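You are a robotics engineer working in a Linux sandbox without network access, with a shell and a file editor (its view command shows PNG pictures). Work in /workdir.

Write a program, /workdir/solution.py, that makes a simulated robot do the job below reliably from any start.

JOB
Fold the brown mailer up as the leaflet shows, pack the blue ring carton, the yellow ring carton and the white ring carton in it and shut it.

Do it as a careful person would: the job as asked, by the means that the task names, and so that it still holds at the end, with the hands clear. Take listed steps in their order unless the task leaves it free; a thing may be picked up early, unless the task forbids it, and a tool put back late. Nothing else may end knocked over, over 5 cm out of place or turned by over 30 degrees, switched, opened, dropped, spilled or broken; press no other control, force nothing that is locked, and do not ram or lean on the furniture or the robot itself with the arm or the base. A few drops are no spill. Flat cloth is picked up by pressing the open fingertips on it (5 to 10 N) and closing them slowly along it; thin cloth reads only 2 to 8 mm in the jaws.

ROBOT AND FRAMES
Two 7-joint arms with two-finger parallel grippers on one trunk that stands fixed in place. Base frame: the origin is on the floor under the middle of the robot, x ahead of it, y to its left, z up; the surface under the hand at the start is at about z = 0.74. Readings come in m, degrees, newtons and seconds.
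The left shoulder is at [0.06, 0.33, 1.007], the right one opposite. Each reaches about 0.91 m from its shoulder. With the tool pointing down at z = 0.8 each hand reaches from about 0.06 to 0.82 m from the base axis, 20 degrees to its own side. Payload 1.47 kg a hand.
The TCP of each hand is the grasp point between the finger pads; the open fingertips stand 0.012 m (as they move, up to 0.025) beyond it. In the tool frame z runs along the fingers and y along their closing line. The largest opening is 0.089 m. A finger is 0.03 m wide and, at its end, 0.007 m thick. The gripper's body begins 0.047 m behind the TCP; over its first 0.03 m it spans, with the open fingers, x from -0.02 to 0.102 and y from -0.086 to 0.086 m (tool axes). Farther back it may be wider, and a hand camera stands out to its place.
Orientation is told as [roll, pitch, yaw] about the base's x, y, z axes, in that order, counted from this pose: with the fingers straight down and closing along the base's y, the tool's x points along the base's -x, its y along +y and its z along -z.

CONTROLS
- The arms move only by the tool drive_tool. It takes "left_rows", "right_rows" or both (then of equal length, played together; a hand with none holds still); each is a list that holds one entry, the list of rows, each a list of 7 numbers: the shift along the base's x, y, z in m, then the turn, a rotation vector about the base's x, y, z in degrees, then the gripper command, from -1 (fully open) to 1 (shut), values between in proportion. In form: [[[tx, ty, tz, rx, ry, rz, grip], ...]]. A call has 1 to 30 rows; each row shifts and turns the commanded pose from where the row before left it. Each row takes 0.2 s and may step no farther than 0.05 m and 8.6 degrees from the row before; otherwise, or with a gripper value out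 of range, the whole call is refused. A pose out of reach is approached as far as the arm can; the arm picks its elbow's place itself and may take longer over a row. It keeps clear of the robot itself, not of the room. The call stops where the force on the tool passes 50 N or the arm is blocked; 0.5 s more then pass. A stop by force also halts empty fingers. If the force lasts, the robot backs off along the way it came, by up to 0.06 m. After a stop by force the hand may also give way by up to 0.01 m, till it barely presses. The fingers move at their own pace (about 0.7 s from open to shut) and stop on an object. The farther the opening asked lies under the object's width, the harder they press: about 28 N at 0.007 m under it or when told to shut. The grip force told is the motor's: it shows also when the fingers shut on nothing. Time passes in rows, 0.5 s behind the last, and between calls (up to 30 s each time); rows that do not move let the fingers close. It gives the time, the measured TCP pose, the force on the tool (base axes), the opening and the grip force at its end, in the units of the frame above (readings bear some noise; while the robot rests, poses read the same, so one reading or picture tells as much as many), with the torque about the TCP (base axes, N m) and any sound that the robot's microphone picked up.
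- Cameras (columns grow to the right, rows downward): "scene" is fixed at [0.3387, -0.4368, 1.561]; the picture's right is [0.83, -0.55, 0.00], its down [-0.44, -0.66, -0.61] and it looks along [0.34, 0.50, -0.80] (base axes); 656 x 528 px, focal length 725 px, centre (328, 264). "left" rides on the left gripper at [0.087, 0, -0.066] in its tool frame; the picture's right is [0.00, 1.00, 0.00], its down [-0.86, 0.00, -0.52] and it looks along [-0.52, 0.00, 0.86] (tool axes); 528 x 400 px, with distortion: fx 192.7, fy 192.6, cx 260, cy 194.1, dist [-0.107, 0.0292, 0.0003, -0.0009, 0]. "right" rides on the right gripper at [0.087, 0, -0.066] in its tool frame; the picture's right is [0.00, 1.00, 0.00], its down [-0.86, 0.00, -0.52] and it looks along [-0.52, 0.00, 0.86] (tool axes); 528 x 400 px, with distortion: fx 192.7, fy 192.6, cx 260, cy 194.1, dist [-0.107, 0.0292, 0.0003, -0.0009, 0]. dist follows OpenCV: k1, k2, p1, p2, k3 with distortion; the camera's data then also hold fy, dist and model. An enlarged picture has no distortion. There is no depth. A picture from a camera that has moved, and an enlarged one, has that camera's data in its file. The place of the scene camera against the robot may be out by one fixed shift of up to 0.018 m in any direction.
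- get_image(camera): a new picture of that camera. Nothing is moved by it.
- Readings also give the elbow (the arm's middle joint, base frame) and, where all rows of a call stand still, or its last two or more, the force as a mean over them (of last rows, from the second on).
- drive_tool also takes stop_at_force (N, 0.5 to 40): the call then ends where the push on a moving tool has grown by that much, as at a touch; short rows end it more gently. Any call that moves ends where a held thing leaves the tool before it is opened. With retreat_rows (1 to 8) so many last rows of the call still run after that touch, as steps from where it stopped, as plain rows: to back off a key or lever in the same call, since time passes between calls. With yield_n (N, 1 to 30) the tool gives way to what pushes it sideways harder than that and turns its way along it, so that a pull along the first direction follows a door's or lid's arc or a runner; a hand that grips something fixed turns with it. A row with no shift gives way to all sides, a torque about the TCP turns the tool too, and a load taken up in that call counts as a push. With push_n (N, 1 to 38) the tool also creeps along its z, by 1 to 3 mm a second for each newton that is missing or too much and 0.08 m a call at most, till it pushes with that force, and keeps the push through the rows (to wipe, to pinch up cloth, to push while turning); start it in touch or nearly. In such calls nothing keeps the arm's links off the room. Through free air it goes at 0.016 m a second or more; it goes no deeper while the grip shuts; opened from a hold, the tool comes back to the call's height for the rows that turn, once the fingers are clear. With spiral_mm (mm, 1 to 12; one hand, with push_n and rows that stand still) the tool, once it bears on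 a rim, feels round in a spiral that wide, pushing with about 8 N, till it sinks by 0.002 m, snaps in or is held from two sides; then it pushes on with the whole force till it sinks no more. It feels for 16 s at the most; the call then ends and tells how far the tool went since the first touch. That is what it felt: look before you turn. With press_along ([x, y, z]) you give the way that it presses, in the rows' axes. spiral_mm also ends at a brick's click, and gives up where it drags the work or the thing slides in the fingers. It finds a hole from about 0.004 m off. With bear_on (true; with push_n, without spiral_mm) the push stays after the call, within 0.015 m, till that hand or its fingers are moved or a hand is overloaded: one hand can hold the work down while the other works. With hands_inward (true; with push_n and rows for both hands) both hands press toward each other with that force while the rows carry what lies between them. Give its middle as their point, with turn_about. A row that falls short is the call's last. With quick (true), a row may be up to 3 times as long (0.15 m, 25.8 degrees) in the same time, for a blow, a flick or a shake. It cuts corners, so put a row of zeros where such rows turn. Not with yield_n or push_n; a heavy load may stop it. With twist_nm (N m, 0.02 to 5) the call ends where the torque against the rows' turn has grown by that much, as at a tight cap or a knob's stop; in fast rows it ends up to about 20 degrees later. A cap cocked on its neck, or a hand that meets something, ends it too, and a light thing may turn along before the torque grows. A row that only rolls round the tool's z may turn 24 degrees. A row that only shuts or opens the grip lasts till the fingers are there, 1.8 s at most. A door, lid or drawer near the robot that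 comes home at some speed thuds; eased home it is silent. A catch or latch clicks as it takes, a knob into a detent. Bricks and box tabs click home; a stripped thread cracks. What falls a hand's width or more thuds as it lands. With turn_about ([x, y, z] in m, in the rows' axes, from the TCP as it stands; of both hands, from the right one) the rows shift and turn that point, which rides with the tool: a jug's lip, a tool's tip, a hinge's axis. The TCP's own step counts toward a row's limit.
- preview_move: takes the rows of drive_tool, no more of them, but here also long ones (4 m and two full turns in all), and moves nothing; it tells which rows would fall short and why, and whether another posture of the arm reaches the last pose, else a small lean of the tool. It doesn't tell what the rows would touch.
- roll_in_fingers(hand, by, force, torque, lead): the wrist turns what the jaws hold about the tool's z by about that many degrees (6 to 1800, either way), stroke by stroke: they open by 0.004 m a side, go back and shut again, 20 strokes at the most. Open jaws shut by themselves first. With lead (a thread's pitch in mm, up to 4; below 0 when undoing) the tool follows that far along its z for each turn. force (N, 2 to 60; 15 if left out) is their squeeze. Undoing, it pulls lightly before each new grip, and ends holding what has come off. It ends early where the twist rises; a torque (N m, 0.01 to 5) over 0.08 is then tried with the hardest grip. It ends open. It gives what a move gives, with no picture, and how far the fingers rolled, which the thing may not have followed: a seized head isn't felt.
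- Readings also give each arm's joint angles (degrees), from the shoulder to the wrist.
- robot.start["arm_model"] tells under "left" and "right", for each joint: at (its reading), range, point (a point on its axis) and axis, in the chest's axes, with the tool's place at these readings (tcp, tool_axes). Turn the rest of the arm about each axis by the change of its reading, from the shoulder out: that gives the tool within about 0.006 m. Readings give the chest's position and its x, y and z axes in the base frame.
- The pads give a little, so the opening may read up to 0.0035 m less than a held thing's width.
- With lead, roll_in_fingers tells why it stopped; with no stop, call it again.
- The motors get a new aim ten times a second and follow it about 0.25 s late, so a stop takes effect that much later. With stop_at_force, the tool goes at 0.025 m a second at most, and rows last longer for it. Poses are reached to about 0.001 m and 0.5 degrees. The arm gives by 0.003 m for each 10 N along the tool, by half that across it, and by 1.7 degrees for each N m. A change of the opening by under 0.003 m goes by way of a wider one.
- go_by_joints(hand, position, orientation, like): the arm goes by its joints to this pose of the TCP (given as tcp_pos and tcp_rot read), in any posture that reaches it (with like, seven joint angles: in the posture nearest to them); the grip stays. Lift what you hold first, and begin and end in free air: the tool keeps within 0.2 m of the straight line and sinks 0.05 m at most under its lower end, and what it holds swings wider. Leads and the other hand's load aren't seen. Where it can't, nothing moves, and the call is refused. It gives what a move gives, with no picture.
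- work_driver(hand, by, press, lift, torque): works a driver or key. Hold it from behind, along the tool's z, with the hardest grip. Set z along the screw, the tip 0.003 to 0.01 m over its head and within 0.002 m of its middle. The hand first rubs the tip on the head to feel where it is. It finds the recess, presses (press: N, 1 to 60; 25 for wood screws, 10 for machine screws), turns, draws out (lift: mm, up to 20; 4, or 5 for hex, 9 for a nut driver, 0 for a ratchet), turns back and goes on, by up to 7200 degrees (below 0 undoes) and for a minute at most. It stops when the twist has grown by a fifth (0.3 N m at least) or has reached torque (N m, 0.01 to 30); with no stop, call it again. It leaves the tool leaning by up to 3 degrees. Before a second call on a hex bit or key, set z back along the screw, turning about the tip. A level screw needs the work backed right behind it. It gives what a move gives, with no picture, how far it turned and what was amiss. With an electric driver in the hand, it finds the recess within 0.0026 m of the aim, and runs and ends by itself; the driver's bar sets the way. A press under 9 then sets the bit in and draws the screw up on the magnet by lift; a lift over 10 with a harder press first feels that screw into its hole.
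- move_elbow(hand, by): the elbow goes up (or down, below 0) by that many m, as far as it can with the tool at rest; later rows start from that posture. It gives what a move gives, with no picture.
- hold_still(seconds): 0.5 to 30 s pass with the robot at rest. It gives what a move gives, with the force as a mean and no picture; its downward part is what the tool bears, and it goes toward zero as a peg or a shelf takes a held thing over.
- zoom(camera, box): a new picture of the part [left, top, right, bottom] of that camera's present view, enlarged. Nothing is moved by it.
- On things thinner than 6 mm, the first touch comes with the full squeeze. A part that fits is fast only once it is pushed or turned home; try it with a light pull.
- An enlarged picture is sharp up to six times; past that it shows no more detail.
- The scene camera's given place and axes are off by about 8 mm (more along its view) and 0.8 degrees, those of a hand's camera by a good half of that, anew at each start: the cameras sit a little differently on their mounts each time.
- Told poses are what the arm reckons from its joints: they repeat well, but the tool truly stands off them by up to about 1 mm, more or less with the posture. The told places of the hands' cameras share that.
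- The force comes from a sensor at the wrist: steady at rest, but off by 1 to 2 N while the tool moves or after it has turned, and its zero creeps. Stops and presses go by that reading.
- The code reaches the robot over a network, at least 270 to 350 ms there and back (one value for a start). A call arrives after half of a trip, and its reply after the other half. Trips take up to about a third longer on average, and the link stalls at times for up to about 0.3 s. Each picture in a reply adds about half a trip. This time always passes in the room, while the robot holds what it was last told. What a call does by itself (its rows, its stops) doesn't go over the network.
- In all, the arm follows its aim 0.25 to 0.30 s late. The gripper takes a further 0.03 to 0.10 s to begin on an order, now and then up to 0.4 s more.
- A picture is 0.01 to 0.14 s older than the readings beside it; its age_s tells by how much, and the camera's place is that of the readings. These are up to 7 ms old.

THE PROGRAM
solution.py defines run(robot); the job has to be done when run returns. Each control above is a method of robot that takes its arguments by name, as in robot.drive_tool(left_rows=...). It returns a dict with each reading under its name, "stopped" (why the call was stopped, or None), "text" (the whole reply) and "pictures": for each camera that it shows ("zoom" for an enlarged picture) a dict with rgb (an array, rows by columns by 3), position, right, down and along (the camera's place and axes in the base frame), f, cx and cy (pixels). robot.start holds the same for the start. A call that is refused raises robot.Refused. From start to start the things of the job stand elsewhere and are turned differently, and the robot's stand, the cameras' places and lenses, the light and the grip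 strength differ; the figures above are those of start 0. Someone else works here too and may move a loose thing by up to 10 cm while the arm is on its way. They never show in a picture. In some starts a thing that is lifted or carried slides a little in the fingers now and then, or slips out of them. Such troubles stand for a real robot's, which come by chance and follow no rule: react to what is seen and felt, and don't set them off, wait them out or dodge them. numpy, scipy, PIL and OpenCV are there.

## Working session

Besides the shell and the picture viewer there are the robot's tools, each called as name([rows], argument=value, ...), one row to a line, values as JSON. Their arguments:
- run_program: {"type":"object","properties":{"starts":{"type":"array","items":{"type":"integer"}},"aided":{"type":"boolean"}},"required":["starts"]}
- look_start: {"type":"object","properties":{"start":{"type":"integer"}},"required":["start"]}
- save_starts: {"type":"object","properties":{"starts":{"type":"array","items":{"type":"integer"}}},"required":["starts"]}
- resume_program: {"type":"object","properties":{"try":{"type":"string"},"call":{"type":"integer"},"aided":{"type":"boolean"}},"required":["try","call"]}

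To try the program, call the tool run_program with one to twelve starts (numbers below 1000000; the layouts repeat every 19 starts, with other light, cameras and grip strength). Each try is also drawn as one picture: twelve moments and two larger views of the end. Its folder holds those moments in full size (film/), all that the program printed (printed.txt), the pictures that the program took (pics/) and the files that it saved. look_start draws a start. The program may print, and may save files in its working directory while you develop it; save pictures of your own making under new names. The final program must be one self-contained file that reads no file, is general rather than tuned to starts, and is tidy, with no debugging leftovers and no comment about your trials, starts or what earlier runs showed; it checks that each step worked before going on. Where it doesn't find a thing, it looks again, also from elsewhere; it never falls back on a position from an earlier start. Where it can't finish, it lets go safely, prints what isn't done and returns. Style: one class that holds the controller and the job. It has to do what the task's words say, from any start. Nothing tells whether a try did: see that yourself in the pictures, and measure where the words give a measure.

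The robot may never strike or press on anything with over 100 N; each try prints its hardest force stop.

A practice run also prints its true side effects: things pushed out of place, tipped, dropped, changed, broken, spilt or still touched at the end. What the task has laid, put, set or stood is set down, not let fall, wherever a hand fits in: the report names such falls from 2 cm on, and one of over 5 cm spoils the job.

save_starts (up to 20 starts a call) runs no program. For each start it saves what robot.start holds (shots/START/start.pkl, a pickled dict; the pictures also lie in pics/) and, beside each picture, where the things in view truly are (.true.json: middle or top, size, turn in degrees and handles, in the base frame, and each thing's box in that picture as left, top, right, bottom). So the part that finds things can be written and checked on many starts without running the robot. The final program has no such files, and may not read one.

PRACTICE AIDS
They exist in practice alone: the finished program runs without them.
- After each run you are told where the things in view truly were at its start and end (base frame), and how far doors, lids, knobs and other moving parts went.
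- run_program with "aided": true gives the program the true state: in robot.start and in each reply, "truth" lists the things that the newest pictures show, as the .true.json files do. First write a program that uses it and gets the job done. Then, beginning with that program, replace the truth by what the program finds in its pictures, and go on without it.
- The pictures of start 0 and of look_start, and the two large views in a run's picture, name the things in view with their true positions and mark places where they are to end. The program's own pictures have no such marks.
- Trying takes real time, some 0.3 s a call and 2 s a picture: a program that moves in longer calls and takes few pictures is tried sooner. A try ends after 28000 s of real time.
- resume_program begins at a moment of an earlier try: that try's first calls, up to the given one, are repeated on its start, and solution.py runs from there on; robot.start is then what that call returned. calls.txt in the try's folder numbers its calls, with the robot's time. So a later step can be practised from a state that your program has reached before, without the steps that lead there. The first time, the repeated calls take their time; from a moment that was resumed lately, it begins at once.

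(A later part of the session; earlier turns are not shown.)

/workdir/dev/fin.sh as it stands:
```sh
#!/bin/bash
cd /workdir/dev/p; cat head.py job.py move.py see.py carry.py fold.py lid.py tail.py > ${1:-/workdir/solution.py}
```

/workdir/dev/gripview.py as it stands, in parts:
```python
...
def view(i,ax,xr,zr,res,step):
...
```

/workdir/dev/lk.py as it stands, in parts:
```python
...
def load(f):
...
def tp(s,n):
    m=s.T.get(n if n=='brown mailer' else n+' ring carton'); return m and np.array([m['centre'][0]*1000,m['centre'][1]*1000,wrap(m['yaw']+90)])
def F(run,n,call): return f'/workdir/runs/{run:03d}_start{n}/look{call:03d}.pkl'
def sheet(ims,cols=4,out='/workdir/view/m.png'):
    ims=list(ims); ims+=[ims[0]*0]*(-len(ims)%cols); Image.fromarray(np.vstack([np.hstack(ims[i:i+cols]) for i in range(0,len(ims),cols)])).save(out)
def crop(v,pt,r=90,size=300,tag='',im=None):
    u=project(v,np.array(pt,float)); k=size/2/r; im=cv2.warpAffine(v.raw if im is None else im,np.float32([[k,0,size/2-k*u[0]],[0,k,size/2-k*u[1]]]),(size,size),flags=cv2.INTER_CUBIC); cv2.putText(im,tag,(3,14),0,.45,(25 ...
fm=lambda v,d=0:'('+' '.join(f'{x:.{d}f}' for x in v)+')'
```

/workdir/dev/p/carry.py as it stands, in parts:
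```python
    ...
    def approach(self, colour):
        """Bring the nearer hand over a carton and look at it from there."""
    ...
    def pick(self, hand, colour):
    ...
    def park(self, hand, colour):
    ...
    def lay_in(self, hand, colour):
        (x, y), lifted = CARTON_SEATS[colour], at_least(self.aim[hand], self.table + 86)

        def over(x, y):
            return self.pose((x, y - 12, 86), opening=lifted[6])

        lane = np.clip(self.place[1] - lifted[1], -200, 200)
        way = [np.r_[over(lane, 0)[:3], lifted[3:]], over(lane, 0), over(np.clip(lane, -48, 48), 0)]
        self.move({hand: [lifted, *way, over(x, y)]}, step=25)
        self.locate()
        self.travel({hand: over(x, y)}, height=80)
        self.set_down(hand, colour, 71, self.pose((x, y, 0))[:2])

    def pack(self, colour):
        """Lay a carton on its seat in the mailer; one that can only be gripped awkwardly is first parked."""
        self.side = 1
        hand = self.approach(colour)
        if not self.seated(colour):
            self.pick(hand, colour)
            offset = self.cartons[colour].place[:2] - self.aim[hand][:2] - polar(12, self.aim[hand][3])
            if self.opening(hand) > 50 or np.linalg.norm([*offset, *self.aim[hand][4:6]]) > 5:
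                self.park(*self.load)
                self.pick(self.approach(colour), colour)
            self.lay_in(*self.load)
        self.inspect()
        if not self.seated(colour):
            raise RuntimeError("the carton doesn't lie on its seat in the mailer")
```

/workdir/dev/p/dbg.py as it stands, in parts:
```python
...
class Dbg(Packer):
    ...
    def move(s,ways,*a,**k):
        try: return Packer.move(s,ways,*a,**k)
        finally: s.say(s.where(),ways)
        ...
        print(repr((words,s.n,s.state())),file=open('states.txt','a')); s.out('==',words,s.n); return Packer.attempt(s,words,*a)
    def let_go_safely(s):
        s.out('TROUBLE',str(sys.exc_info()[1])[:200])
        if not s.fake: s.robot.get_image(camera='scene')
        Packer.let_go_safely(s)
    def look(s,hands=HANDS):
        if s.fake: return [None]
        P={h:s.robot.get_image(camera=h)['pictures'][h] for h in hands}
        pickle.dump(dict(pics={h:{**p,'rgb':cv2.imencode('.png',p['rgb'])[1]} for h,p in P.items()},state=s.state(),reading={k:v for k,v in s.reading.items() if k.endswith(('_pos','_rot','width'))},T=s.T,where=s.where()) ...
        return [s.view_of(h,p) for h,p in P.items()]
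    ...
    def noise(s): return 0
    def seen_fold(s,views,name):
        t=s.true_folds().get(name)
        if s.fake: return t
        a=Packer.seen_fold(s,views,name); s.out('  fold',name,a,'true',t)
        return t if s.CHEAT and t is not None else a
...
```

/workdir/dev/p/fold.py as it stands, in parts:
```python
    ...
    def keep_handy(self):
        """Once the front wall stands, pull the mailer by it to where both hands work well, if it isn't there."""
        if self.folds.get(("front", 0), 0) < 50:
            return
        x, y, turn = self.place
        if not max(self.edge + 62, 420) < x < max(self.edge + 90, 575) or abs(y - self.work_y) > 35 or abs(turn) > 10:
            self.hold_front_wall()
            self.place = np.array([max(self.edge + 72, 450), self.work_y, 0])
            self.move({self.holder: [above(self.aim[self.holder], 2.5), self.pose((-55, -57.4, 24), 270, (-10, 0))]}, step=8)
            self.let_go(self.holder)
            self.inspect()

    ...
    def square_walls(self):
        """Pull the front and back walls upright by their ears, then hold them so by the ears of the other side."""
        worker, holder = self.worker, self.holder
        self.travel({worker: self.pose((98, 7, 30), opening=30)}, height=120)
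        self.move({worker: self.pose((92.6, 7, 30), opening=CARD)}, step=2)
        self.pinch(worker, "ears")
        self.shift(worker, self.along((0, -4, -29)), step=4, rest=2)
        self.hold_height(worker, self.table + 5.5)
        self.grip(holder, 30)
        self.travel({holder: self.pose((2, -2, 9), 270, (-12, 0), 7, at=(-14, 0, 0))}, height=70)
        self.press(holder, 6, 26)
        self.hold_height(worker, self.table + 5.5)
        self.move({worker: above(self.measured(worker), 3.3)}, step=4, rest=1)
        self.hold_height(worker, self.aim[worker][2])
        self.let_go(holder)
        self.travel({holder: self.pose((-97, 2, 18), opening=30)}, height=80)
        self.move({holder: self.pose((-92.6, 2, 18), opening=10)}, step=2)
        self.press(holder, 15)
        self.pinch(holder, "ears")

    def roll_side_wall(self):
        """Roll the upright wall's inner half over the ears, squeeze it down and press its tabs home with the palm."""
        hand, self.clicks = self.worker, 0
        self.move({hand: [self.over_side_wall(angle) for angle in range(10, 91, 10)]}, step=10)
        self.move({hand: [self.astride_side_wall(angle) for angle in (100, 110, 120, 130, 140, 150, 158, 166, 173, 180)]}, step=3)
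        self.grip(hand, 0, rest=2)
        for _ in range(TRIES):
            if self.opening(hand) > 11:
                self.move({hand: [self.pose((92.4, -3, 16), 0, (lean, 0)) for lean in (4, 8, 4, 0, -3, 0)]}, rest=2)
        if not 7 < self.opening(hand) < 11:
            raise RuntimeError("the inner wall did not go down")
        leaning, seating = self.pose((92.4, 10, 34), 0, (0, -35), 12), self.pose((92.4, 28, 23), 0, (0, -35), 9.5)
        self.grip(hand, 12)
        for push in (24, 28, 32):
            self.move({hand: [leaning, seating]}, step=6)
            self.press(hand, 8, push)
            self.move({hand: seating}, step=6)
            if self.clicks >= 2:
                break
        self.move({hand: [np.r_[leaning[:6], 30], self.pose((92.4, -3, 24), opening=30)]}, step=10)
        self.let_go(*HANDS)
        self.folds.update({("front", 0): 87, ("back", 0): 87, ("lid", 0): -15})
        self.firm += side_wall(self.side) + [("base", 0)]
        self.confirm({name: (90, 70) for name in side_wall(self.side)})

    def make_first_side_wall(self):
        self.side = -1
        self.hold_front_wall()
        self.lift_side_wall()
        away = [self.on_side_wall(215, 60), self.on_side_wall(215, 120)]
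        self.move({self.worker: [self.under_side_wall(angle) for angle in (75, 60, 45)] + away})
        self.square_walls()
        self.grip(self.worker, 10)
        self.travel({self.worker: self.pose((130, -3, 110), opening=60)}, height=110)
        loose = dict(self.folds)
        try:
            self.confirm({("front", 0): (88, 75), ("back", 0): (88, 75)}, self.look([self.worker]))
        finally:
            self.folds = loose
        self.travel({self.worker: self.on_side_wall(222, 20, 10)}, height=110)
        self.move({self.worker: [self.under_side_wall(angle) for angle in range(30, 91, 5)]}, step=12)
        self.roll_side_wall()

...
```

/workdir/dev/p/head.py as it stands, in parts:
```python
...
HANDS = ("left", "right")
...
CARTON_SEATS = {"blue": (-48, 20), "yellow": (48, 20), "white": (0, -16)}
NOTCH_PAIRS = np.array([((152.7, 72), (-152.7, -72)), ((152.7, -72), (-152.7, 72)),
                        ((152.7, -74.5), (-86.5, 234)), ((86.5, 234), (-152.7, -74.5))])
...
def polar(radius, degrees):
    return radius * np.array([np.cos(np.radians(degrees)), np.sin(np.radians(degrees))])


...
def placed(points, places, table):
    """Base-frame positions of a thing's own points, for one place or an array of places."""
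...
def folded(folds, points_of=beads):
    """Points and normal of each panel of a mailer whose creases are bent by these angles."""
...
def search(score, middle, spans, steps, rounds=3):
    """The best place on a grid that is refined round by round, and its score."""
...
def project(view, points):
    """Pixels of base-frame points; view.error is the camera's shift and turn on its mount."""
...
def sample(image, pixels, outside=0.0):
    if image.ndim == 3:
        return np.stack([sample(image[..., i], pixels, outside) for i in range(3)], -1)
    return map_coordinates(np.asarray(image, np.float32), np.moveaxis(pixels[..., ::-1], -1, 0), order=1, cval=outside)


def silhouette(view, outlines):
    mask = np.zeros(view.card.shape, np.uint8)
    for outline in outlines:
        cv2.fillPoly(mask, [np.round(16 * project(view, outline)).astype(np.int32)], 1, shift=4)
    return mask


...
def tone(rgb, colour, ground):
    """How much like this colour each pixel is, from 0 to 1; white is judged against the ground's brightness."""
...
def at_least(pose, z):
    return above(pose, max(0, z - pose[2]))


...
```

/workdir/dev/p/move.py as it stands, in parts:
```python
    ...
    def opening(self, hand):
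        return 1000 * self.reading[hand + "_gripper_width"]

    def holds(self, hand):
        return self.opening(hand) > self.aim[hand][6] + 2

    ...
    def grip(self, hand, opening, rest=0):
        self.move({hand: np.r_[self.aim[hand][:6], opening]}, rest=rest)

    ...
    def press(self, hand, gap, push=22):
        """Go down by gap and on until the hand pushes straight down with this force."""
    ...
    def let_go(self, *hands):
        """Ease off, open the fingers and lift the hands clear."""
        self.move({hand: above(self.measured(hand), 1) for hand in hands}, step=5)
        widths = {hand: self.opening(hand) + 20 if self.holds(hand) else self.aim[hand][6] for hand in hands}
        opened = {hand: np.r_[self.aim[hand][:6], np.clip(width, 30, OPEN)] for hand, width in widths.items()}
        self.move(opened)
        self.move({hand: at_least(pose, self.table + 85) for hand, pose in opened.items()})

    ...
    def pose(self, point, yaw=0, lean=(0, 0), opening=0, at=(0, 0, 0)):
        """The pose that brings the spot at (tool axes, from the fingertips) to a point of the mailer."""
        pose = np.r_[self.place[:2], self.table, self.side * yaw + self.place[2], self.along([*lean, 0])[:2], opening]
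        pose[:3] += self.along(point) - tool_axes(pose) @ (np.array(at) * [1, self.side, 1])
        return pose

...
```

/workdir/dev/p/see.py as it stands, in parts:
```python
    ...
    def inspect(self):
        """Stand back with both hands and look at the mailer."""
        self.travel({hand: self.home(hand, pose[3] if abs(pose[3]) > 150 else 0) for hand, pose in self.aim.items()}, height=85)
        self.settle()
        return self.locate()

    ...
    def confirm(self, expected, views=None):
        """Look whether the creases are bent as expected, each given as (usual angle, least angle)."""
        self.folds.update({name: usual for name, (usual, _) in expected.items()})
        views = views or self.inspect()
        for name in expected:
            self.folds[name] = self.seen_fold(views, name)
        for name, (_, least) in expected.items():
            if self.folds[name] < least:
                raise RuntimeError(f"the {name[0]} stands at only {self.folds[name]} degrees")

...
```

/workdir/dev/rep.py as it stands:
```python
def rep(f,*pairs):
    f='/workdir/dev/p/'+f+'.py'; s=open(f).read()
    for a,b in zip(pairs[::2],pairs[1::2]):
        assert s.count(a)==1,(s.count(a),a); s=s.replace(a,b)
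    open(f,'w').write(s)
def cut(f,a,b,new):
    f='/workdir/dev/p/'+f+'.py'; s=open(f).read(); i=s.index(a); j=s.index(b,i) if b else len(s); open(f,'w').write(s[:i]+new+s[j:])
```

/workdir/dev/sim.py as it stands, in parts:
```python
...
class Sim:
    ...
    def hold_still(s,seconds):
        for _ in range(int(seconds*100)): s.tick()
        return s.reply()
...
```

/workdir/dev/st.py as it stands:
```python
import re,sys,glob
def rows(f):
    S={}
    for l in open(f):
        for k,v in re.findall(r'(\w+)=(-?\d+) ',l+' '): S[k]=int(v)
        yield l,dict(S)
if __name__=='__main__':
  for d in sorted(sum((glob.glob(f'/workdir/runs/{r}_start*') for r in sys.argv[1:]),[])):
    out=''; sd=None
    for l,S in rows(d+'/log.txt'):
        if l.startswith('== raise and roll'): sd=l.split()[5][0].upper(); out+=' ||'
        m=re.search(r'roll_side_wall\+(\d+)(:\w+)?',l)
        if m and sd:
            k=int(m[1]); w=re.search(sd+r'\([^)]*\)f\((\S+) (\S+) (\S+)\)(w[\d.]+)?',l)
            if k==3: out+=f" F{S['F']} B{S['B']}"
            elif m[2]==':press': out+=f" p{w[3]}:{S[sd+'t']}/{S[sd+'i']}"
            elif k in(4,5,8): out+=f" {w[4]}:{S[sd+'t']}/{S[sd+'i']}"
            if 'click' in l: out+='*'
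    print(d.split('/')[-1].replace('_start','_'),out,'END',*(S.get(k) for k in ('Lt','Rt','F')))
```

```bash
cd /workdir/dev; cat > sq.py <<'E'
from st import *
for d in sorted(sum((glob.glob(f'/workdir/runs/{r}_start*') for r in sys.argv[1:]),[])):
    out=''
    for l,S in rows(d+'/log.txt'):
        m=re.search(r'(square_walls|hold_height)\+(\d+)(:\w+)?',l)
        if m:
            k=int(m[2]); w=re.search(r'L\((\S+) (\S+) (\S+)\)f\((\S+) (\S+) (\S+)\)(w[\d.]+)?',l)
            if k==5: out+='\n'+d.split('/')[-1].replace('_start','_')+f" {w[7]} {S['F']}/{S['B']}"
            elif k in (6,12) and w: out+=f" | {'h' if m[1][0]=='h' else k} y{w[2]} z{w[3]} f{w[5]},{w[6]} {S['F']}/{S['B']}"
            elif k in (18,): out+=f" | end {S['F']}/{S['B']}"
            elif k in (10,): out+=f" (p {S['F']}/{S['B']})"
    print(out[1:])
E
python sq.py 037; grep -E 'square_walls|hold_height' /workdir/runs/037_start3/log.txt | cut -c1-170
```

```text
037_0 w2.7 90/69 | 6 y7 z12 f-2,24 92/87 | h y6 z8 f-4,23 92/91 | h y6 z7 f-5,29 92/92 | h y6 z7 f-6,32 92/92 (p 92/92) (p 92/92) | 12 y7 z8 f2,0 91/91 | h y7 z9 f2,0 89/89 | h y7 z10 f2,0 89/89 | end 88/88
037_0 w3.0 89/75 | 6 y6 z11 f-4,23 92/86 | h y6 z7 f-4,23 92/91 | h y5 z6 f-4,24 92/92 (p 92/92) (p 92/92) | 12 y6 z7 f4,0 92/92 | h y5 z9 f3,-1 88/88 | end 88/88
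037_1 w3.3 89/68 | 6 y4 z6 f-3,11 89/92 (p 89/92) (p 89/92) | 12 y4 z6 f3,-6 89/92 | h y3 z9 f-1,-8 86/89 | end 86/89
037_12 w3.2 90/67 | 6 y8 z18 f-7,30 92/80 (p 92/82) (p 92/82) | h y8 z15 f-6,28 92/84 | h y7 z14 f-5,28 92/86 | h y7 z12 f-5,27 92/88 | 12 y6 z11 f2,-2 92/88 | h y7 z15 f0,-6 91/86 | end 91/86
037_12 w3.2 90/76 | 6 y8 z18 f-6,30 92/87 (p 92/88) (p 92/88) | h y7 z15 f-5,28 92/91 | h y7 z13 f-7,29 92/92 | h y7 z13 f-7,31 92/92 | 12 y7 z13 f1,0 92/92 | h y6 z14 f1,-4 92/92 | h y6 z16 f1,-4 92/92 | h y6 z16 f2,-5 92/92 | end 92/92
037_14 w2.8 90/68 | 6 y7 z18 f-6,28 92/80 | h y7 z17 f-6,28 92/82 | h y7 z15 f-7,27 92/84 | h y7 z13 f-7,27 92/86 (p 92/87) (p 92/87) | h y7 z10 f-5,27 92/90 | h y7 z8 f-6,27 92/92 | h y7 z8 f-8,31 92/92 | 12 y7 z9 f2,-2 91/91 | h y7 z11 f0,-2 88/88 | end 88/88
037_14 w3.1 90/76 | 6 y6 z17 f-7,27 92/88 | h y5 z15 f-8,27 92/91 | h y6 z13 f-9,30 92/92 (p 92/92) (p 92/92) | h y6 z13 f-9,31 92/92 | 12 y6 z13 f3,0 92/92 | h y4 z14 f3,-5 91/91 | h y6 z18 f1,-7 90/90 | h y6 z16 f0,-5 90/90 | end 90/90
037_17 w3.2 90/68 | 6 y7 z16 f-4,24 92/84 | h y6 z12 f-4,24 92/88 | h y6 z8 f-5,24 92/92 | h y6 z8 f-6,28 92/92 (p 92/92) (p 92/92) | h y7 z8 f-6,31 92/92 | 12 y7 z8 f2,0 92/92 | h y7 z12 f1,-1 88/88 | end 88/88
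037_18 w3.2 90/68 | 6 y5 z12 f-5,20 92/85 | h y6 z6 f-5,20 92/91 (p 92/92) (p 92/92) | 12 y6 z8 f1,0 89/89 | h y6 z9 f1,0 88/88 | end 88/88
037_2 w3.2 90/68 | 6 y7 z14 f-3,22 92/84 | h y7 z9 f-3,22 92/90 | h y7 z6 f-4,24 92/92 (p 92/92) (p 92/92) | 12 y7 z8 f2,0 90/90 | h y7 z10 f1,0 89/88 | end 89/88
037_2 w3.2 90/77 | 6 y8 z14 f-4,22 92/92 | h y7 z13 f-6,29 92/92 (p 92/92) (p 92/92) | h y8 z12 f-5,30 92/92 | 12 y9 z12 f0,-2 92/92 | h y9 z16 f0,-4 89/88 | end 89/88
037_2 w3.2 90/76 | 6 y7 z14 f-3,23 92/92 | h y7 z13 f-6,30 92/92 (p 92/92) (p 92/92) | h y8 z12 f-5,30 92/92 | 12 y8 z12 f2,0 92/92 | h y7 z15 f3,-2 90/90 | h y7 z15 f2,-2 90/90 | end 89/89
037_2 w3.2 90/76 | 6 y7 z13 f-3,22 92/91 | h y7 z12 f-5,30 92/92 (p 92/92) (p 92/92) | h y7 z11 f-4,31 92/92 | 12 y6 z12 f3,0 92/92 | h y6 z13 f2,-2 90/90 | h y6 z15 f-1,-3 87/87 | h y6 z16 f0,-1 87/87 | end 87/87
037_2 w3.2 89/76 | 6 y7 z15 f-2,22 92/90 | h y7 z13 f-5,28 92/92 | h y7 z12 f-5,30 92/92 (p 92/92) (p 92/92) | h y8 z11 f-4,30 92/92 | 12 y8 z11 f2,-1 92/92 | h y7 z14 f1,-3 89/88 | end 89/88
037_3 w3.2 90/67 | 6 y6 z13 f-3,22 92/77 | h y6 z8 f-4,23 92/82 | h y6 z6 f-3,22 92/85 (p 92/85) (p 92/86) | h y6 z5 f-2,20 92/86 | h y6 z5 f-1,18 92/86 | h y6 z5 f0,16 92/86 | 12 y5 z6 f3,0 90/84 | h y5 z8 f3,0 89/82 | end 89/82
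037_4 w3.2 90/68 | 6 y4 z15 f-8,30 92/84 (p 92/85) (p 92/85) | h y5 z13 f-7,28 92/86 | h y4 z12 f-6,28 92/88 | h y4 z10 f-6,28 92/89 | 12 y3 z10 f4,-2 92/89 | h y2 z12 f2,-3 90/88 | h y2 z13 f2,-4 90/88 | h y2 z13 f2,-4 89/88 | end 89/87
037_5 w3.1 89/69 | 6 y4 z6 f-2,11 89/92 (p 89/92) (p 89/92) | 12 y4 z9 f2,0 83/88 | end 83/88
037_6 w3.2 90/67 | 6 y7 z17 f-4,28 92/79 | h y7 z15 f-6,29 92/81 | h y7 z14 f-6,28 92/83 | h y7 z13 f-5,28 92/84 (p 92/85) (p 92/85) | h y7 z9 f-5,28 92/88 | h y6 z7 f-5,26 92/91 | h y6 z6 f-7,28 92/92 | 12 y6 z6 f2,-6 91/92 | h y6 z9 f-1,-7 88/88 | end 88/88
037_8 w3.3 90/67 | 6 y4 z6 f-1,8 90/92 (p 90/92) (p 90/92) | 12 y6 z6 f2,-4 88/92 | h y5 z10 f-1,-6 84/88 | end 84/88
037_8 w3.3 90/74 | 6 y9 z17 f-5,24 92/85 | h y8 z13 f-5,23 92/89 | h y8 z10 f-6,25 92/92 | h y8 z10 f-8,30 92/92 (p 92/92) (p 92/92) | h y9 z9 f-7,30 92/92 | 12 y10 z13 f-2,-1 88/88 | end 88/88
037_8 w3.3 90/73 | 6 y6 z16 f-6,23 92/87 | h y6 z12 f-6,22 92/91 | h y6 z11 f-9,29 92/92 | h y6 z10 f-9,28 92/92 (p 92/92) (p 92/92) | h y7 z9 f-7,29 92/92 | 12 y6 z11 f0,-1 90/90 | h y7 z14 f-1,-2 88/88 | end 88/88
142 square_walls+3:travel t321 L(-98 7 120)f(0 0 0)w30.2 Lbe=80 Lo=39 
143 square_walls+3:travel t326 L(-98 7 30)f(0 0 0)w30.2 
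144 square_walls+4 t327 L(-93 7 30)f(-1 0 0)w3.2 Lfe=91 Lbe=90 
145 square_walls+5:pinch t333 L(-93 7 31)f(0 0 0)w3.2 
146 square_walls+6:shift t336 L(-91 6 13)f(-3 -3 22)w3.2 M(0 1 1)-0/0 F=92 B=77 Lfe=92 Lbe=92 
147 hold_height+6:shift t338 L(-91 6 8)f(-3 -4 23)w3.2 B=82 
148 hold_height+6:shift t339 L(-91 6 6)f(-3 -3 22)w3.2 B=85 
149 square_walls+8:grip t340 L(-91 6 5)f(-3 -3 22)w3.2 R(56 -58 22)f(0 0 0)w29.9 
150 square_walls+9:travel t342 L(-91 5 5)f(-2 -3 21)w3.2 R(13 -2 70)f(0 0 0)w7.9 M(0 2 1)-0/0 Lo=38 
151 square_walls+9:travel t346 L(-91 5 5)f(-2 -2 21)w3.2 R(12 -2 7)f(0 0 0)w7.9 
152 square_walls+10:press t349 L(-91 6 5)f(-2 -1 19)w3.2 R(11 -1 5)f(1 -3 21)w6.8 
153 square_walls+10:press t350 L(-91 6 5)f(-2 -1 20)w3.2 R(11 -1 5)f(1 -2 22)w6.8 B=86 
154 hold_height+6:shift t352 L(-91 6 5)f(-2 -2 20)w3.2 R(11 -1 5)f(1 -2 22)w6.8 Lo=37 
155 hold_height+6:shift t353 L(-91 6 5)f(-2 -1 18)w3.2 R(11 -1 5)f(1 -2 22)w6.8 
156 hold_height+6:shift t355 L(-91 6 5)f(-1 0 16)w3.2 R(11 -1 5)f(1 -2 23)w6.8 
157 square_walls+12 t357 L(-92 5 6)f(0 3 0)w3.2 R(11 -1 5)f(1 -3 23)w6.8 F=90 B=84 Lfe=90 Lbe=90 Lo=33 
158 hold_height+6:shift t358 L(-92 5 8)f(0 3 0)w3.2 R(11 -1 5)f(1 -3 23)w6.8 F=89 B=82 
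159 square_walls+14:let_go t360 R(12 0 7)f(0 1 2)w5.8 M(1 2 3)-0/1 
160 square_walls+14:let_go t361 R(12 0 7)f(0 1 3)w29.5 M(1 1 2)-1/1 
161 square_walls+14:let_go t363 R(12 0 85)f(0 0 0)w29.5 M(1 2 3)-0/0 
162 square_walls+15:travel t365 R(202 -38 156)f(0 1 0)w29.5 
164 square_walls+15:travel t374 R(98 2 80)f(-2 2 2)w29.5 M(1 3 3)-0/0 
165 square_walls+15:travel t378 R(98 2 18)f(0 0 0)w29.5 
166 square_walls+16 t379 R(93 3 18)f(1 0 0)w9.4 Rfe=87 Rbe=87 
167 square_walls+17:press t382 R(93 2 3)f(2 -3 14)w9.4 M(1 3 2)-0/1 
168 square_walls+17:press t384 R(93 2 2)f(2 -3 19)w9.7 M(1 3 3)-0/1 
169 square_walls+18:pinch t385 R(93 2 3)f(2 -3 20)w3.2 Rfe=91 Rbe=91 
```

```bash
cd /workdir/dev; export OMP_NUM_THREADS=1; cat > fb.py <<'E'
from lk import *
ims=[]
for f in sorted(glob.glob('/workdir/runs/037_start*/look*.pkl')):
    if not pickle.load(open(f,'rb'))['where'].startswith('make_first'): continue
    s,V=load(f); s.folds.update({('front',0):88,('back',0):88,('lid',0):-15})
    r=[s.seen_fold(V,n) for n in (('front',0),('back',0))]
    s.folds['outer',-1]=38
    print(s.name,r,[s.seen_fold(V,n) for n in (('front',0),('back',0))],[round(s.T['brown mailer '+k]['now']) for k in ('front wall','back wall','lid')])
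    ims.append(V[0].raw)
sheet(ims[:2],2)
E
python fb.py
```

```text
037_0/195 [90, 75] [90, 75] [89, 89, -12]
037_0/243 [90, 85] [90, 85] [88, 88, -14]
037_1/223 [90, 80] [90, 80] [86, 88, -17]
037_12/198 [90, 75] [90, 75] [91, 87, -13]
037_12/249 [90, 85] [90, 85] [92, 92, -15]
037_14/203 [90, 65] [90, 65] [88, 88, -14]
037_14/254 [90, 80] [90, 80] [90, 90, -16]
037_17/198 [90, 80] [90, 80] [88, 88, -16]
037_18/209 [90, 85] [90, 85] [88, 88, -12]
037_2/169 [90, 80] [90, 80] [88, 88, -16]
037_2/218 [90, 65] [90, 65] [88, 88, -15]
037_2/267 [90, 80] [90, 80] [89, 89, -17]
037_2/317 [90, 65] [90, 65] [88, 88, -15]
037_2/366 [90, 75] [90, 75] [89, 89, -15]
037_3/172 [90, 80] [90, 80] [89, 82, -13]
037_4/184 [90, 80] [90, 80] [90, 87, -15]
037_5/192 [90, 85] [90, 85] [83, 88, -14]
037_6/256 [90, 75] [90, 75] [88, 88, -15]
037_8/232 [90, 70] [90, 70] [84, 88, -12]
037_8/281 [90, 75] [90, 75] [88, 88, -13]
037_8/343 [90, 75] [90, 75] [88, 88, -13]
```

View /workdir/view/m.png

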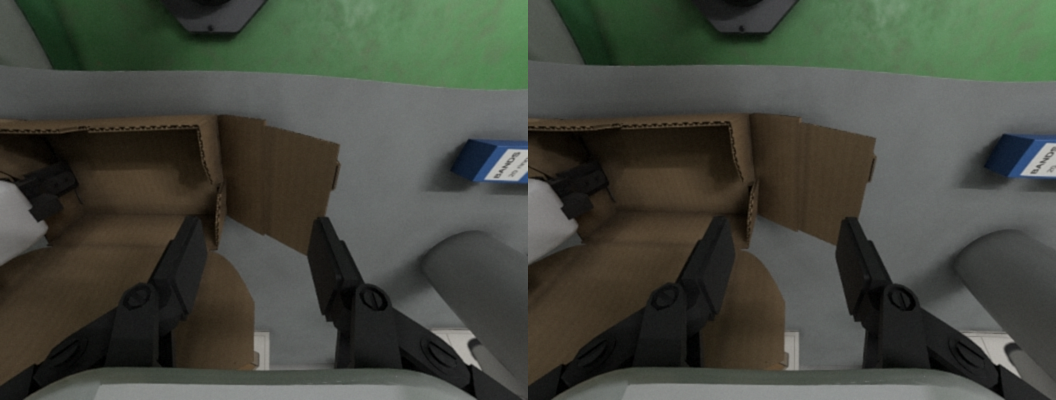

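```bash
cd /workdir/runs; for n in 6 12; do grep -B4 -A9 "TROUBLE stopped" 037_start$n/log.txt | cut -c1-190; done
```

```text
30 pick+2:travel t70 L(182 191 75)f(0 0 0)w64.0 
31 pick+2:travel t73 L(182 192 13)f(0 0 0)w64.0 
32 pick+3:grip t75 L(182 192 13)f(0 0 0)w38.1 
33 park+7 t78 L(118 175 51)f(0 0 0)w32.5 y(534 314 754 117 0)  <in row 7 (left hand): the held thing left the tool; the commanded pose is now the >
TROUBLE stopped in row 7 (left hand): the held thing left the tool; the commanded pose is now the measured one
35 park+7 t83 L(349 354 51)f(0 0 0)w29.7 
36 inspect+2:travel t86 L(160 149 155)f(0 0 0)w29.7 
38 inspect+2:travel t90 L(159 149 155)f(0 0 0)w29.7 R(-181 -90 155)f(0 0 0) 
  fit (590.0 47.1 145.0) q0.96 err(-0.0 -0.9 0.0)
41 approach+4:travel t93 L(160 148 155)f(0 0 0)w29.7 M(1 0 1)-0/0 
43 approach+4:travel t98 L(111 165 155)f(0 0 0) 
44 approach+4:travel t101 L(111 165 102)f(0 0 0) 
  carton yellow (536 314 -63) (38, 60, 28) 0.59 err(1.8 0.2 -0.3)
46 approach+8:travel t104 L(160 148 156)f(0 0 0) 
--
64 pick+2:travel t142 R(-224 -144 76)f(0 0 0)w64.0 
65 pick+2:travel t146 R(-225 -144 13)f(0 0 0)w64.0 
66 pick+3:grip t148 R(-224 -145 13)f(0 0 0)w38.1 
67 park+7 t151 R(-329 -120 51)f(0 -1 0)w33.3 w(506 -219 754 -86 0)  <in row 10 (right hand): the held thing left the tool; the commanded pose is now th>
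TROUBLE stopped in row 10 (right hand): the held thing left the tool; the commanded pose is now the measured one
69 park+7 t153 R(-339 -126 50)f(0 1 0)w30.4 
70 inspect+2:travel t155 L(159 149 155)f(0 0 0)w45.1 R(-179 -88 155)f(0 0 0)w30.4 
73 inspect+2:travel t162 L(159 148 155)f(0 0 0)w45.1 R(-181 -90 155)f(1 0 0)w30.4 
  fit (590.2 47.3 145.0) q0.95 err(0.2 -0.7 0.0)
== look at the blank again 75
76 inspect+2:travel t165 L(160 148 155)f(0 0 0)w45.1 R(-181 -90 156)f(1 0 0)w30.4 M(0 1 1)-0/0 
  fit (590.4 47.4 145.0) q0.93 err(0.4 -0.6 0.0)
== raise the back wall 78
79 slide_blank+9:travel t167 L(159 148 155)f(0 0 0)w45.1 
41 pick+2:travel t104 R(304 -143 75)f(0 0 0)w63.7 
42 pick+2:travel t107 R(304 -143 12)f(0 0 0)w63.7 
43 pick+3:grip t110 R(304 -144 12)f(0 0 0)w38.2 
44 park+7 t113 R(240 -261 50)f(3 0 0)w30.2 w(546 -310 754 -65 0)  <in row 15 (right hand): the held thing left the tool; the commanded pose is now th>
TROUBLE stopped in row 15 (right hand): the held thing left the tool; the commanded pose is now the measured one
46 let_go_safely+9:let_go t115 L(-186 95 156)f(0 0 0)w45.4 R(239 -260 52)f(2 1 0)w30.2 
47 let_go_safely+9:let_go t116 L(-186 95 156)f(0 0 0)w45.4 R(239 -260 52)f(2 1 0)w30.2 
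48 let_go_safely+9:let_go t118 L(-186 94 156)f(0 0 0)w45.4 R(239 -260 85)f(2 1 0)w30.2 
49 inspect+2:travel t120 L(-186 94 155)f(0 0 0)w45.4 R(145 -139 155)f(2 1 0)w30.2 
52 inspect+2:travel t127 L(-186 95 155)f(0 0 -2)w45.4 R(146 -140 155)f(0 0 0)w30.2 
  fit (573.0 35.7 35.4) q0.99 err(0.0 -0.3 0.4)
== look at the blank again 54
55 inspect+2:travel t129 L(-185 94 155)f(1 0 -2)w45.4 R(145 -140 155)f(0 0 0)w30.2 M(0 0 1)-0/0 
  fit (573.1 35.4 35.4) q0.99 err(0.1 -0.6 0.4)
```

```bash
cd /workdir/dev && python - <<'E'
from rep import *
cut('job','    def let_go_safely',None,'''    def give_up_load(self):
        """Set down what is carried, or note where it was lost."""
        if self.load:
            hand, colour = self.load
            self.cartons[colour].place = self.aim[hand][[0, 1, 3]]
            self.reading = self.robot.hold_still(seconds=1)
            if self.holds(hand):
                self.park(hand, colour)

    def let_go_safely(self):
        for action in (self.give_up_load, lambda: self.let_go(*HANDS)):
            try:
                action()
            except (RuntimeError, self.robot.Refused) as trouble:
                print(f"While letting go: {trouble}")
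            self.load = None
''')
rep('carry','''        (x, y), lifted = CARTON_SEATS[colour], at_least(self.aim[hand], self.table + 86)

        def over(x, y):
            return self.pose((x, y - 12, 86), opening=lifted[6])

        lane = np.clip(self.place[1] - lifted[1], -200, 200)
        way = [np.r_[over(lane, 0)[:3], lifted[3:]], over(lane, 0), over(np.clip(lane, -48, 48), 0)]
''','''        """Carry the carton low to the mailer's side, lift it over the wall and set it on its seat."""
        (x, y), lane = CARTON_SEATS[colour], np.clip(self.place[1] - self.aim[hand][1], -200, 200)
        height = 86 if abs(lane) < 200 else 50
        lifted = at_least(self.aim[hand], self.table + height)

        def over(x, y, z=86):
            return self.pose((x, y - 12, z), opening=lifted[6])

        beside = over(lane, 0, height)
        way = [np.r_[beside[:3], lifted[3:]], beside, over(lane, 0), over(np.clip(lane, -48, 48), 0)]
''')
cut('carry','        hand = self.approach(colour)\n        if not self.seated','        self.inspect()','''        hand = self.approach(colour)
        self.pick(hand, colour)
        offset = self.cartons[colour].place[:2] - self.aim[hand][:2] - polar(12, self.aim[hand][3])
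        if self.opening(hand) > 50 or np.linalg.norm([*offset, *self.aim[hand][4:6]]) > 5:
            self.park(*self.load)
            self.pick(self.approach(colour), colour)
        self.lay_in(*self.load)
''')
rep('fold','''        for push in (24, 28, 32):
            self.move({hand: [leaning, seating]}, step=6)
            self.press(hand, 8, push)
            self.move({hand: seating}, step=6)
            if self.clicks >= 2:
                break
        self.move({hand: [np.r_''','''        for push in (24, 28, 32):
            self.move({hand: [leaning, seating]}, step=6)
            self.press(hand, 8, push)
            self.move({hand: seating}, step=6)
            if self.clicks >= 2:
                break
        self.grip(self.holder, 12)
        self.press(hand, 8, 30)
        self.move({hand: [seating, np.r_''',
'(98, 7, 30)','(98, 6, 30)','(92.6, 7, 30)','(92.6, 6, 30)','(0, -4, -29)','(0, -3, -29)',
'''        loose = dict(self.folds)
        try:
            self.confirm({("front", 0): (88, 75), ("back", 0): (88, 75)}, self.look([self.worker]))
        finally:
            self.folds = loose
''','''        if self.seen_fold(self.look([self.worker]), ("front", 0), {**self.folds, **BOXED}) < 80:
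            raise RuntimeError("the front wall sprang back")
''','''self.folds.update({("front", 0): 87, ("back", 0): 87, ("lid", 0): -15})''','self.folds.update(BOXED)')
rep('head','''NOTCH_PAIRS =''','''BOXED = {("front", 0): 88, ("back", 0): 88, ("lid", 0): -15}
NOTCH_PAIRS =''')
cut('see','    def seen_fold','        for name, (_, least)','''    def seen_fold(self, views, name, folds):
        """The angle of one of the folds at which the mailer covers the brown in the views best."""
        def agreement(angle):
            outlines = [placed(outline, self.place, self.table) for outline, _ in folded({**folds, name: angle}).values()]
            return sum((view.brown * silhouette(view, outlines)).sum() for view in views) - abs(angle - folds[name])

        return max(range(-30, 121, 5), key=agreement)

    def confirm(self, expected):
        """Look whether the creases are bent as expected, each given as (usual angle, least angle)."""
        self.folds.update({name: usual for name, (usual, _) in expected.items()})
        views = self.inspect()
        for name in expected:
            self.folds[name] = self.seen_fold(views, name, self.folds)
''')
rep('dbg','def seen_fold(s,views,name):','def seen_fold(s,views,name,folds):','Packer.seen_fold(s,views,name)','Packer.seen_fold(s,views,name,folds)')
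E
grep -h "  fold" /workdir/runs/037_start*/log.txt | python -c "
import sys,re,collections
D=collections.defaultdict(list)
for l in sys.stdin:
    m=re.match(r\"  fold (\(.*\)) (-?\d+) true (\S+)\",l); D[m[1],round(float(m[3])/40)].append((int(m[2]),round(float(m[3]))))
for k,v in D.items(): print(k,sorted(collections.Counter(a for a,b in v).items()),'true',min(b for a,b in v),max(b for a,b in v))
"; grep -h "  fit" /workdir/runs/037_start*/log.txt | grep -o 'q[01]\.[0-9]' | sort | uniq -c | tr '\n' ' '; grep -h '  carton' /workdir/runs/037_start*/log.txt | awk '{print $2, ($3=="None")?"None":substr($9,1,3) $6}' | sort | uniq -c | tr '\n' ';'
```

```text
("('back', 0)", 2) [(60, 1), (65, 3), (70, 8), (75, 17), (80, 3), (85, 1)] true 79 92
("('lid', 0)", 0) [(-20, 2), (-15, 23), (-10, 5), (0, 8), (5, 4)] true -18 -10
("('front', 0)", 2) [(65, 2), (70, 9), (75, 1), (90, 21)] true 64 92
("('back ear', 1)", 2) [(80, 12)] true 79 80
("('front ear', 1)", 2) [(80, 1), (85, 5), (90, 4), (95, 2)] true 82 88
("('back ear', -1)", 2) [(80, 5), (115, 2), (120, 5)] true 79 82
("('front ear', -1)", 2) [(80, 4), (85, 2), (90, 3), (95, 3)] true 83 90
("('outer', -1)", 2) [(90, 10)] true 90 90
("('top', -1)", 2) [(90, 10)] true 78 90
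("('inner', -1)", 2) [(90, 9)] true 89 100
("('outer', 1)", 2) [(90, 10)] true 90 90
("('top', 1)", 2) [(90, 10)] true 84 90
("('inner', 1)", 2) [(90, 10)] true 90 95
("('wing', 1)", 2) [(80, 1), (85, 1), (90, 3), (95, 3), (100, 2)] true 88 94
("('flap', 0)", 1) [(55, 10)] true 51 53
("('wing', -1)", 2) [(80, 1), (85, 1), (90, 6), (95, 2)] true 88 91
("('lid', 0)", 2) [(85, 1), (90, 13), (95, 6)] true 82 91
("('inner', -1)", 3) [(90, 1)] true 101 101
    137 q0.0       2 q0.1       2 q0.2      14 q0.3       6 q0.4       1 q0.5       8 q0.6       7 q0.8     169 q0.9      92 q1.0      22 blue 0.5(38,;     28 blue 0.6(38,;      6 blue 0.7(38,;      4 white 0.6(38,;     21 white 0.7(38,;     24 white 0.8(38,;      4 white 0.9(38,;      4 white None;      1 yellow 0.4(28,;      2 yellow 0.4(38,;     23 yellow 0.5(38,;     11 yellow 0.6(38,;      1 yellow 0.7(28,;     15 yellow 0.7(38,;      7 yellow 0.8(38,;
```

```bash
cd /workdir/runs; grep -B1 -E '  carton yellow.*(\(28|0\.4[0-9] )' 037_start*/log.txt | cut -c1-150 | sed 's/log.txt//'; grep -E "fit.*q0\.[5-8]" 037_start*/log.txt | grep -v start6/ | cut -c1-100; for n in 0 1 3 4 5 8 12 14 17 18; do echo "$n: $(awk '/shut_lid\+10/{f=1} f{print}' 037_start$n/log.txt | grep -oE 'lid=[0-9]+|fold.*|\+1[0-9]:shift t[0-9]+ L[^ ]+ [^ ]+ [^ ]+ [^ ]+ [^ ]+' | tr '\n' ' ')"; done
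```

```text
037_start0/-322 lay_in+11:set_down t735 L(48 8 108)f(0 0 0)w45.2 
037_start0/:  carton yellow (507 7 0) (28, 60, 38) 0.48 err(-2.0 5.8 -1.0)
--
037_start14/-36 park+8:set_down t92 L(-54 -357 101)f(0 0 0)w45.1 
037_start14/:  carton yellow (500 486 86) (38, 60, 28) 0.47 err(2.0 -1.1 -4.2)
--
037_start6/-  carton blue (704 359 -25) (38, 60, 28) 0.53 err(4.5 -2.2 -3.0)
037_start6/:  carton yellow (528 315 -62) (28, 60, 38) 0.70 err(-2.4 -3.2 0.5)
--
037_start6/-48 approach+4:travel t108 L(182 187 102)f(0 0 0) 
037_start6/:  carton yellow (533 312 -60) (38, 60, 28) 0.49 err(-1.2 -1.8 3.0)
037_start0/log.txt:  fit (483.1 51.6 2.0) q0.82 err(0.1 -0.4 -0.0)
037_start14/log.txt:  fit (535.6 -3.7 -0.5) q0.89 err(-0.4 -1.7 0.5)
037_start14/log.txt:  fit (535.3 -3.4 -0.5) q0.88 err(-0.7 -1.4 0.5)
0: 
1: 
3: 
4: 
5: 
8: 
12: 
14: 
17: 
18: 
```

```bash
cd /workdir/runs; awk '/== shut the lid/{f=1} f{print}' 037_start1/log.txt | cut -c1-170; for n in 0 3 4 5 8 12 14 17 18; do echo "$n: $(tail -14 037_start$n/log.txt | grep -oE 'lid=[0-9]+|fold.*|:shift t[0-9]+ L[^ ]+ [^ ]+ [^ ]+ [^ ]+ [^ ]+' | tr '\n' ' ')"; done; cd ../dev; python - <<'E'
from lk import *
ims=[]
for r,n,c in ((37,0,323),(37,14,37),(37,6,49)):
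    s,V=load(F(r,n,c)); t=tp(s,'yellow'); v=V[0]
    ims.append(crop(v,(*t[:2],765),70,330))
    ring=np.array([(*t[:2]+polar(65,a),s.table) for a in range(0,360,10)]); g=np.percentile(sample(v.rgb[...,1],project(v,ring),.5),65)
    T=np.dstack([tone(v.rgb,'yellow',g),tone(v.rgb,'white',g),v.hidden]); ims.append(crop(v,(*t[:2],765),70,330,im=np.uint8(255*T)))
sheet(ims[::2]+ims[1::2],3)
E
```

```text
== shut the lid 396
397 shut_lid+3:travel t852 R(200 -29 155)f(0 0 0)w29.7 M(0 1 1)0/0 
399 shut_lid+3:travel t859 R(214 100 90)f(-1 0 2)w79.5 
400 shut_lid+3:travel t862 R(213 100 43)f(0 0 0)w79.5 
401 shut_lid+4:travel t863 L(-203 -31 155)f(0 0 0)w42.0 
403 shut_lid+4:travel t868 L(-160 121 186)f(0 0 0)w30.0 
404 shut_lid+5 t870 L(-10 122 187)f(0 0 0)w30.0 
405 shut_lid+6 t876 L(-9 -37 128)f(-1 -1 3)w30.3 lid=48 tuck=66 
406 shut_lid+7 t879 R(9 76 33)f(0 0 0)w79.5 B=90 
407 shut_lid+9 t880 L(-10 -29 118)f(0 -2 2)w39.9 tuck=86 
408 shut_lid+9 t882 L(-10 -20 112)f(-1 -2 2)w50.4 M(-1 3 1)-1/0 lid=49 tuck=96 
409 shut_lid+9 t883 L(-10 -14 106)f(-1 -3 3)w60.9 lid=52 tuck=103 
410 shut_lid+9 t885 L(-10 -14 92)f(-1 -4 3)w70.8 lid=60 
411 shut_lid+9 t886 L(-10 -17 76)f(-1 -3 2)w70.8 lid=69 
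412 shut_lid+11 t888 L(-9 -16 72)f(-2 -2 8)w68.7 lid=70 y(485 -52 757 -1 0) 
413 shut_lid+11 t889 L(-10 -22 69)f(-3 2 6)w86.7 M(-1 2 1)-1/0 F=84 lid=71 tuck=96 
414 shut_lid+11 t891 L(-11 -24 59)f(-2 1 6)w86.7 lid=80 tuck=94 
415 shut_lid+11 t892 L(-9 -25 55)f(0 2 6)w67.2 M(0 2 1)-1/0 F=89 B=91 lid=88 tuck=92 Lt=88 Lw=89 
417 shut_lid+12:let_go t895 L(-9 -26 56)f(-1 -1 0)w66.0 R(9 76 34)f(0 0 0)w79.5  <in row 2 (left hand): the held thing left the tool; the commanded pose is now the >
417 shut_lid+12:let_go t895 L(-9 -26 56)f(-1 -1 0)w66.0 R(9 76 34)f(0 0 0)w79.5 
418 shut_lid+12:let_go t896 L(-9 -26 56)f(-1 -1 0)w66.0 R(9 76 34)f(0 0 0)w79.5 
419 shut_lid+12:let_go t897 L(-9 -25 85)f(0 0 0)w65.7 R(9 75 85)f(0 0 -1)w79.5 M(0 2 1)-2/0 
420 confirm+3:inspect t899 L(-204 -32 155)f(-1 0 0)w65.7 
422 confirm+3:inspect t905 L(-203 -31 155)f(0 0 0)w65.7 R(200 -29 155)f(1 0 0)w79.5 
  fit (464.4 -5.5 -1.4) q0.96 err(0.4 -1.5 0.6)
  fold ('lid', 0) 90 true 87.8
425 shut_lid+15:travel t909 L(0 -36 81)f(0 0 0) M(-1 0 1)-1/0 
426 shut_lid+16:shift t913 L(0 -36 55)f(0 0 2) lid=90 tuck=89 
427 shut_lid+17:shift t915 L(0 -35 84)f(0 0 0) 
428 confirm+3:inspect t918 L(-205 -35 155)f(0 0 0) R(200 -25 155)f(0 0 0)w79.5 
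  fit (464.2 -5.5 -1.5) q0.91 err(0.2 -1.5 0.5)
  fold ('lid', 0) 95 true 90.2
430 END t918 L(-205 -35 155)f(0 0 0) R(200 -24 155)f(0 0 0)w79.5 
FOLDS {'F': 89, 'B': 91, 'lid': 90, 'tuck': 89, 'Lfe': 90, 'Lbe': 90, 'Lo': 90, 'Lt': 88, 'Li': 91, 'Lw': 89, 'Rfe': 90, 'Rbe': 90, 'Ro': 90, 'Rt': 86, 'Ri': 93, 'Rw': 89
0: fold ('lid', 0) 95 true 91.0 :shift t995 L(0 -36 56)f(-1 -1 4) :shift t997 L(1 -36 84)f(0 0 0) fold ('lid', 0) 90 true 91.0 
3: fold ('lid', 0) 90 true 89.0 :shift t910 L(0 -35 55)f(0 0 2) lid=91 :shift t912 L(0 -35 83)f(0 0 0) fold ('lid', 0) 95 true 90.6 
4: fold ('lid', 0) 90 true 90.6 :shift t870 L(0 -36 55)f(1 0 2) :shift t872 L(-1 -36 84)f(0 1 0) fold ('lid', 0) 90 true 91.0 
5: fold ('lid', 0) 90 true 91.0 :shift t874 L(0 -36 55)f(0 -1 2) :shift t876 L(0 -36 84)f(0 0 0) fold ('lid', 0) 90 true 91.0 
8: fold ('lid', 0) 95 true 91.0 :shift t1182 L(1 -36 55)f(0 0 0) :shift t1184 L(0 -36 84)f(0 0 0) fold ('lid', 0) 95 true 91.0 
12: fold ('lid', 0) 85 true 81.9 :shift t1018 L(0 -37 55)f(0 0 2) lid=91 :shift t1020 L(0 -36 84)f(0 0 0) fold ('lid', 0) 90 true 90.7 
14: fold ('lid', 0) 90 true 88.6 :shift t1054 L(0 -36 55)f(0 0 2) lid=90 :shift t1057 L(1 -36 85)f(0 0 0) fold ('lid', 0) 95 true 90.6 
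17: fold ('lid', 0) 90 true 91.0 :shift t914 L(0 -35 55)f(-1 1 2) :shift t916 L(-1 -36 84)f(0 0 0) fold ('lid', 0) 90 true 91.0 
18: fold ('lid', 0) 90 true 91.0 :shift t932 L(0 -36 55)f(0 -1 2) :shift t934 L(0 -36 84)f(0 0 0) fold ('lid', 0) 90 true 91.0 
```

View /workdir/view/m.png

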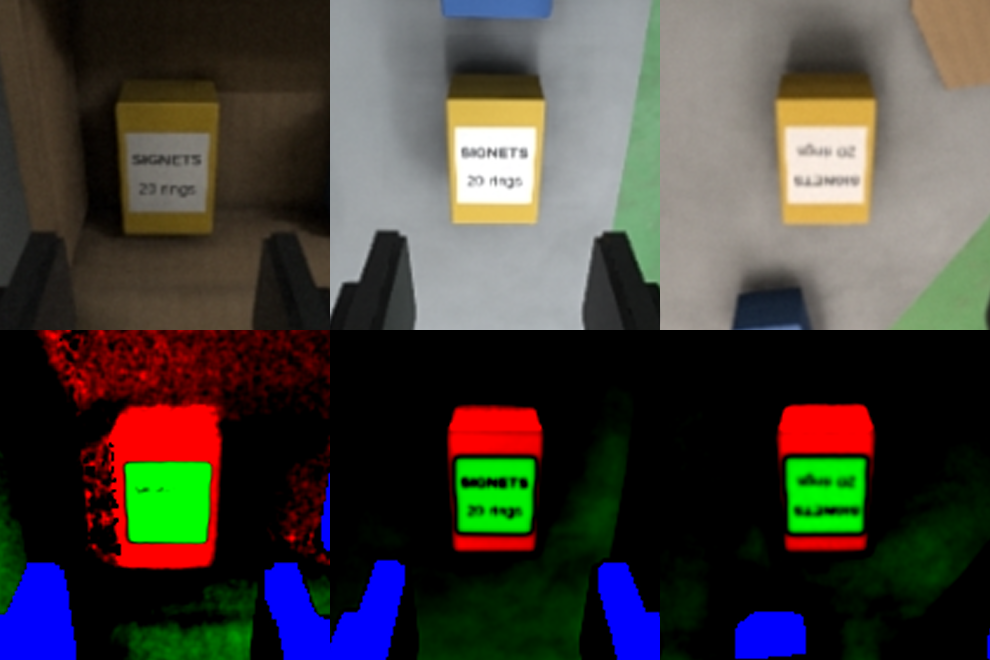

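```bash
cd /workdir/dev; export OMP_NUM_THREADS=1 OPENBLAS_NUM_THREADS=1; cat ct.py; cat > ys.py <<'E'
from lk import *
for d in sorted(glob.glob('/workdir/runs/03[57]_start*')):
    Y=[];B=[];BL=[]
    for f in sorted(glob.glob(d+'/look*.pkl'))[::2]:
        try: s,V=load(f)
        except Exception: continue
        for v in V:
            r,g,b=np.moveaxis(v.rgb,-1,0); q=(2*g-r-b)/(2*g)
            t=tp(s,'yellow')
            if t is not None and np.linalg.norm(t[:2]-v.position[:2])<130:
                Y+=list(sample(q,project(v,placed([(0,25,28),(0,-25,28)],t,740)),np.nan))
            m=cv2.erode(np.uint8(v.brown>.9),np.ones((5,5)))>0
            if m.sum()>15000: B.append(np.percentile(q[m],[10,50,85]))
    if Y: print(d[14:],fm(np.nanpercentile(Y,[15,50,90]),2),fm(np.median(B,0),2))
E
python ys.py
```

```text
from lk import *
import re
for d in sorted(glob.glob('/workdir/runs/'+sys.argv[1]+'_start*')):
    o=[]; call=0
    for l in open(d+'/log.txt'):
        if l[0].isdigit(): call=int(l.split()[0]); w=l.split()[1]
        elif l.startswith('  carton') and not w.startswith('surv'):
            col=l.split()[1]
            try: s,V=load(f'{d}/look{call+1:03d}.pkl')
            except FileNotFoundError: continue
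            t=tp(s,col); f=s.seen_carton(V,col)
            e=f and np.r_[(f.place-t)[:2],wrap((f.place-t)[2],180)]
            bad=[s.fit_carton(V[0],col,p).score for p in s.carton_spots(V[0],col) if np.linalg.norm(p-t[:2])>35]
            o.append(col[0]+(f'{f.score:.2f}'[1:]+(f'@{call+1}'+fm(e)+str(f.size[0]) if abs(e).max()>3 or f.size[0]!=38 else '') if f else f'@{call+1}NONE')+(f'/{max(bad):.2f}' if bad and max(bad)>.3 else ''))
    print(d[-2:],*o)
035_start1 (0.13 0.18 0.22) (0.00 0.01 0.02)
035_start10 (0.08 0.18 0.19) (-0.01 0.01 0.02)
035_start11 (0.19 0.19 0.21) (-0.00 0.01 0.02)
035_start13 (0.17 0.20 0.22) (-0.01 0.01 0.01)
035_start14 (0.16 0.17 0.20) (-0.00 0.01 0.01)
035_start15 (0.08 0.19 0.20) (-0.00 0.01 0.01)
035_start16 (0.20 0.21 0.21) (0.00 0.01 0.02)
035_start4 (0.22 0.22 0.23) (-0.00 0.01 0.01)
035_start6 (0.16 0.17 0.18) (-0.00 0.01 0.01)
035_start7 (0.07 0.19 0.22) (-0.00 0.01 0.02)
035_start8 (0.18 0.19 0.20) (-0.01 0.01 0.02)
035_start9 (0.08 0.18 0.21) (0.00 0.01 0.02)
037_start0 (0.09 0.20 0.21) (-0.01 0.01 0.02)
037_start1 (0.11 0.20 0.21) (-0.00 0.01 0.02)
037_start12 (0.07 0.17 0.20) (-0.00 0.01 0.02)
037_start14 (0.16 0.17 0.21) (-0.00 0.01 0.01)
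037_start17 (0.08 0.18 0.20) (-0.01 0.01 0.02)
037_start18 (0.07 0.18 0.22) (-0.00 0.01 0.02)
037_start2 (0.18 0.18 0.18) (-0.01 0.01 0.02)
037_start3 (0.15 0.20 0.21) (-0.01 0.01 0.02)
037_start4 (0.09 0.21 0.23) (-0.01 0.01 0.01)
037_start5 (0.08 0.18 0.20) (-0.00 0.01 0.02)
037_start6 (0.17 0.19 0.21) (-0.00 0.01 0.01)
037_start8 (0.08 0.19 0.20) (-0.01 0.01 0.02)
```

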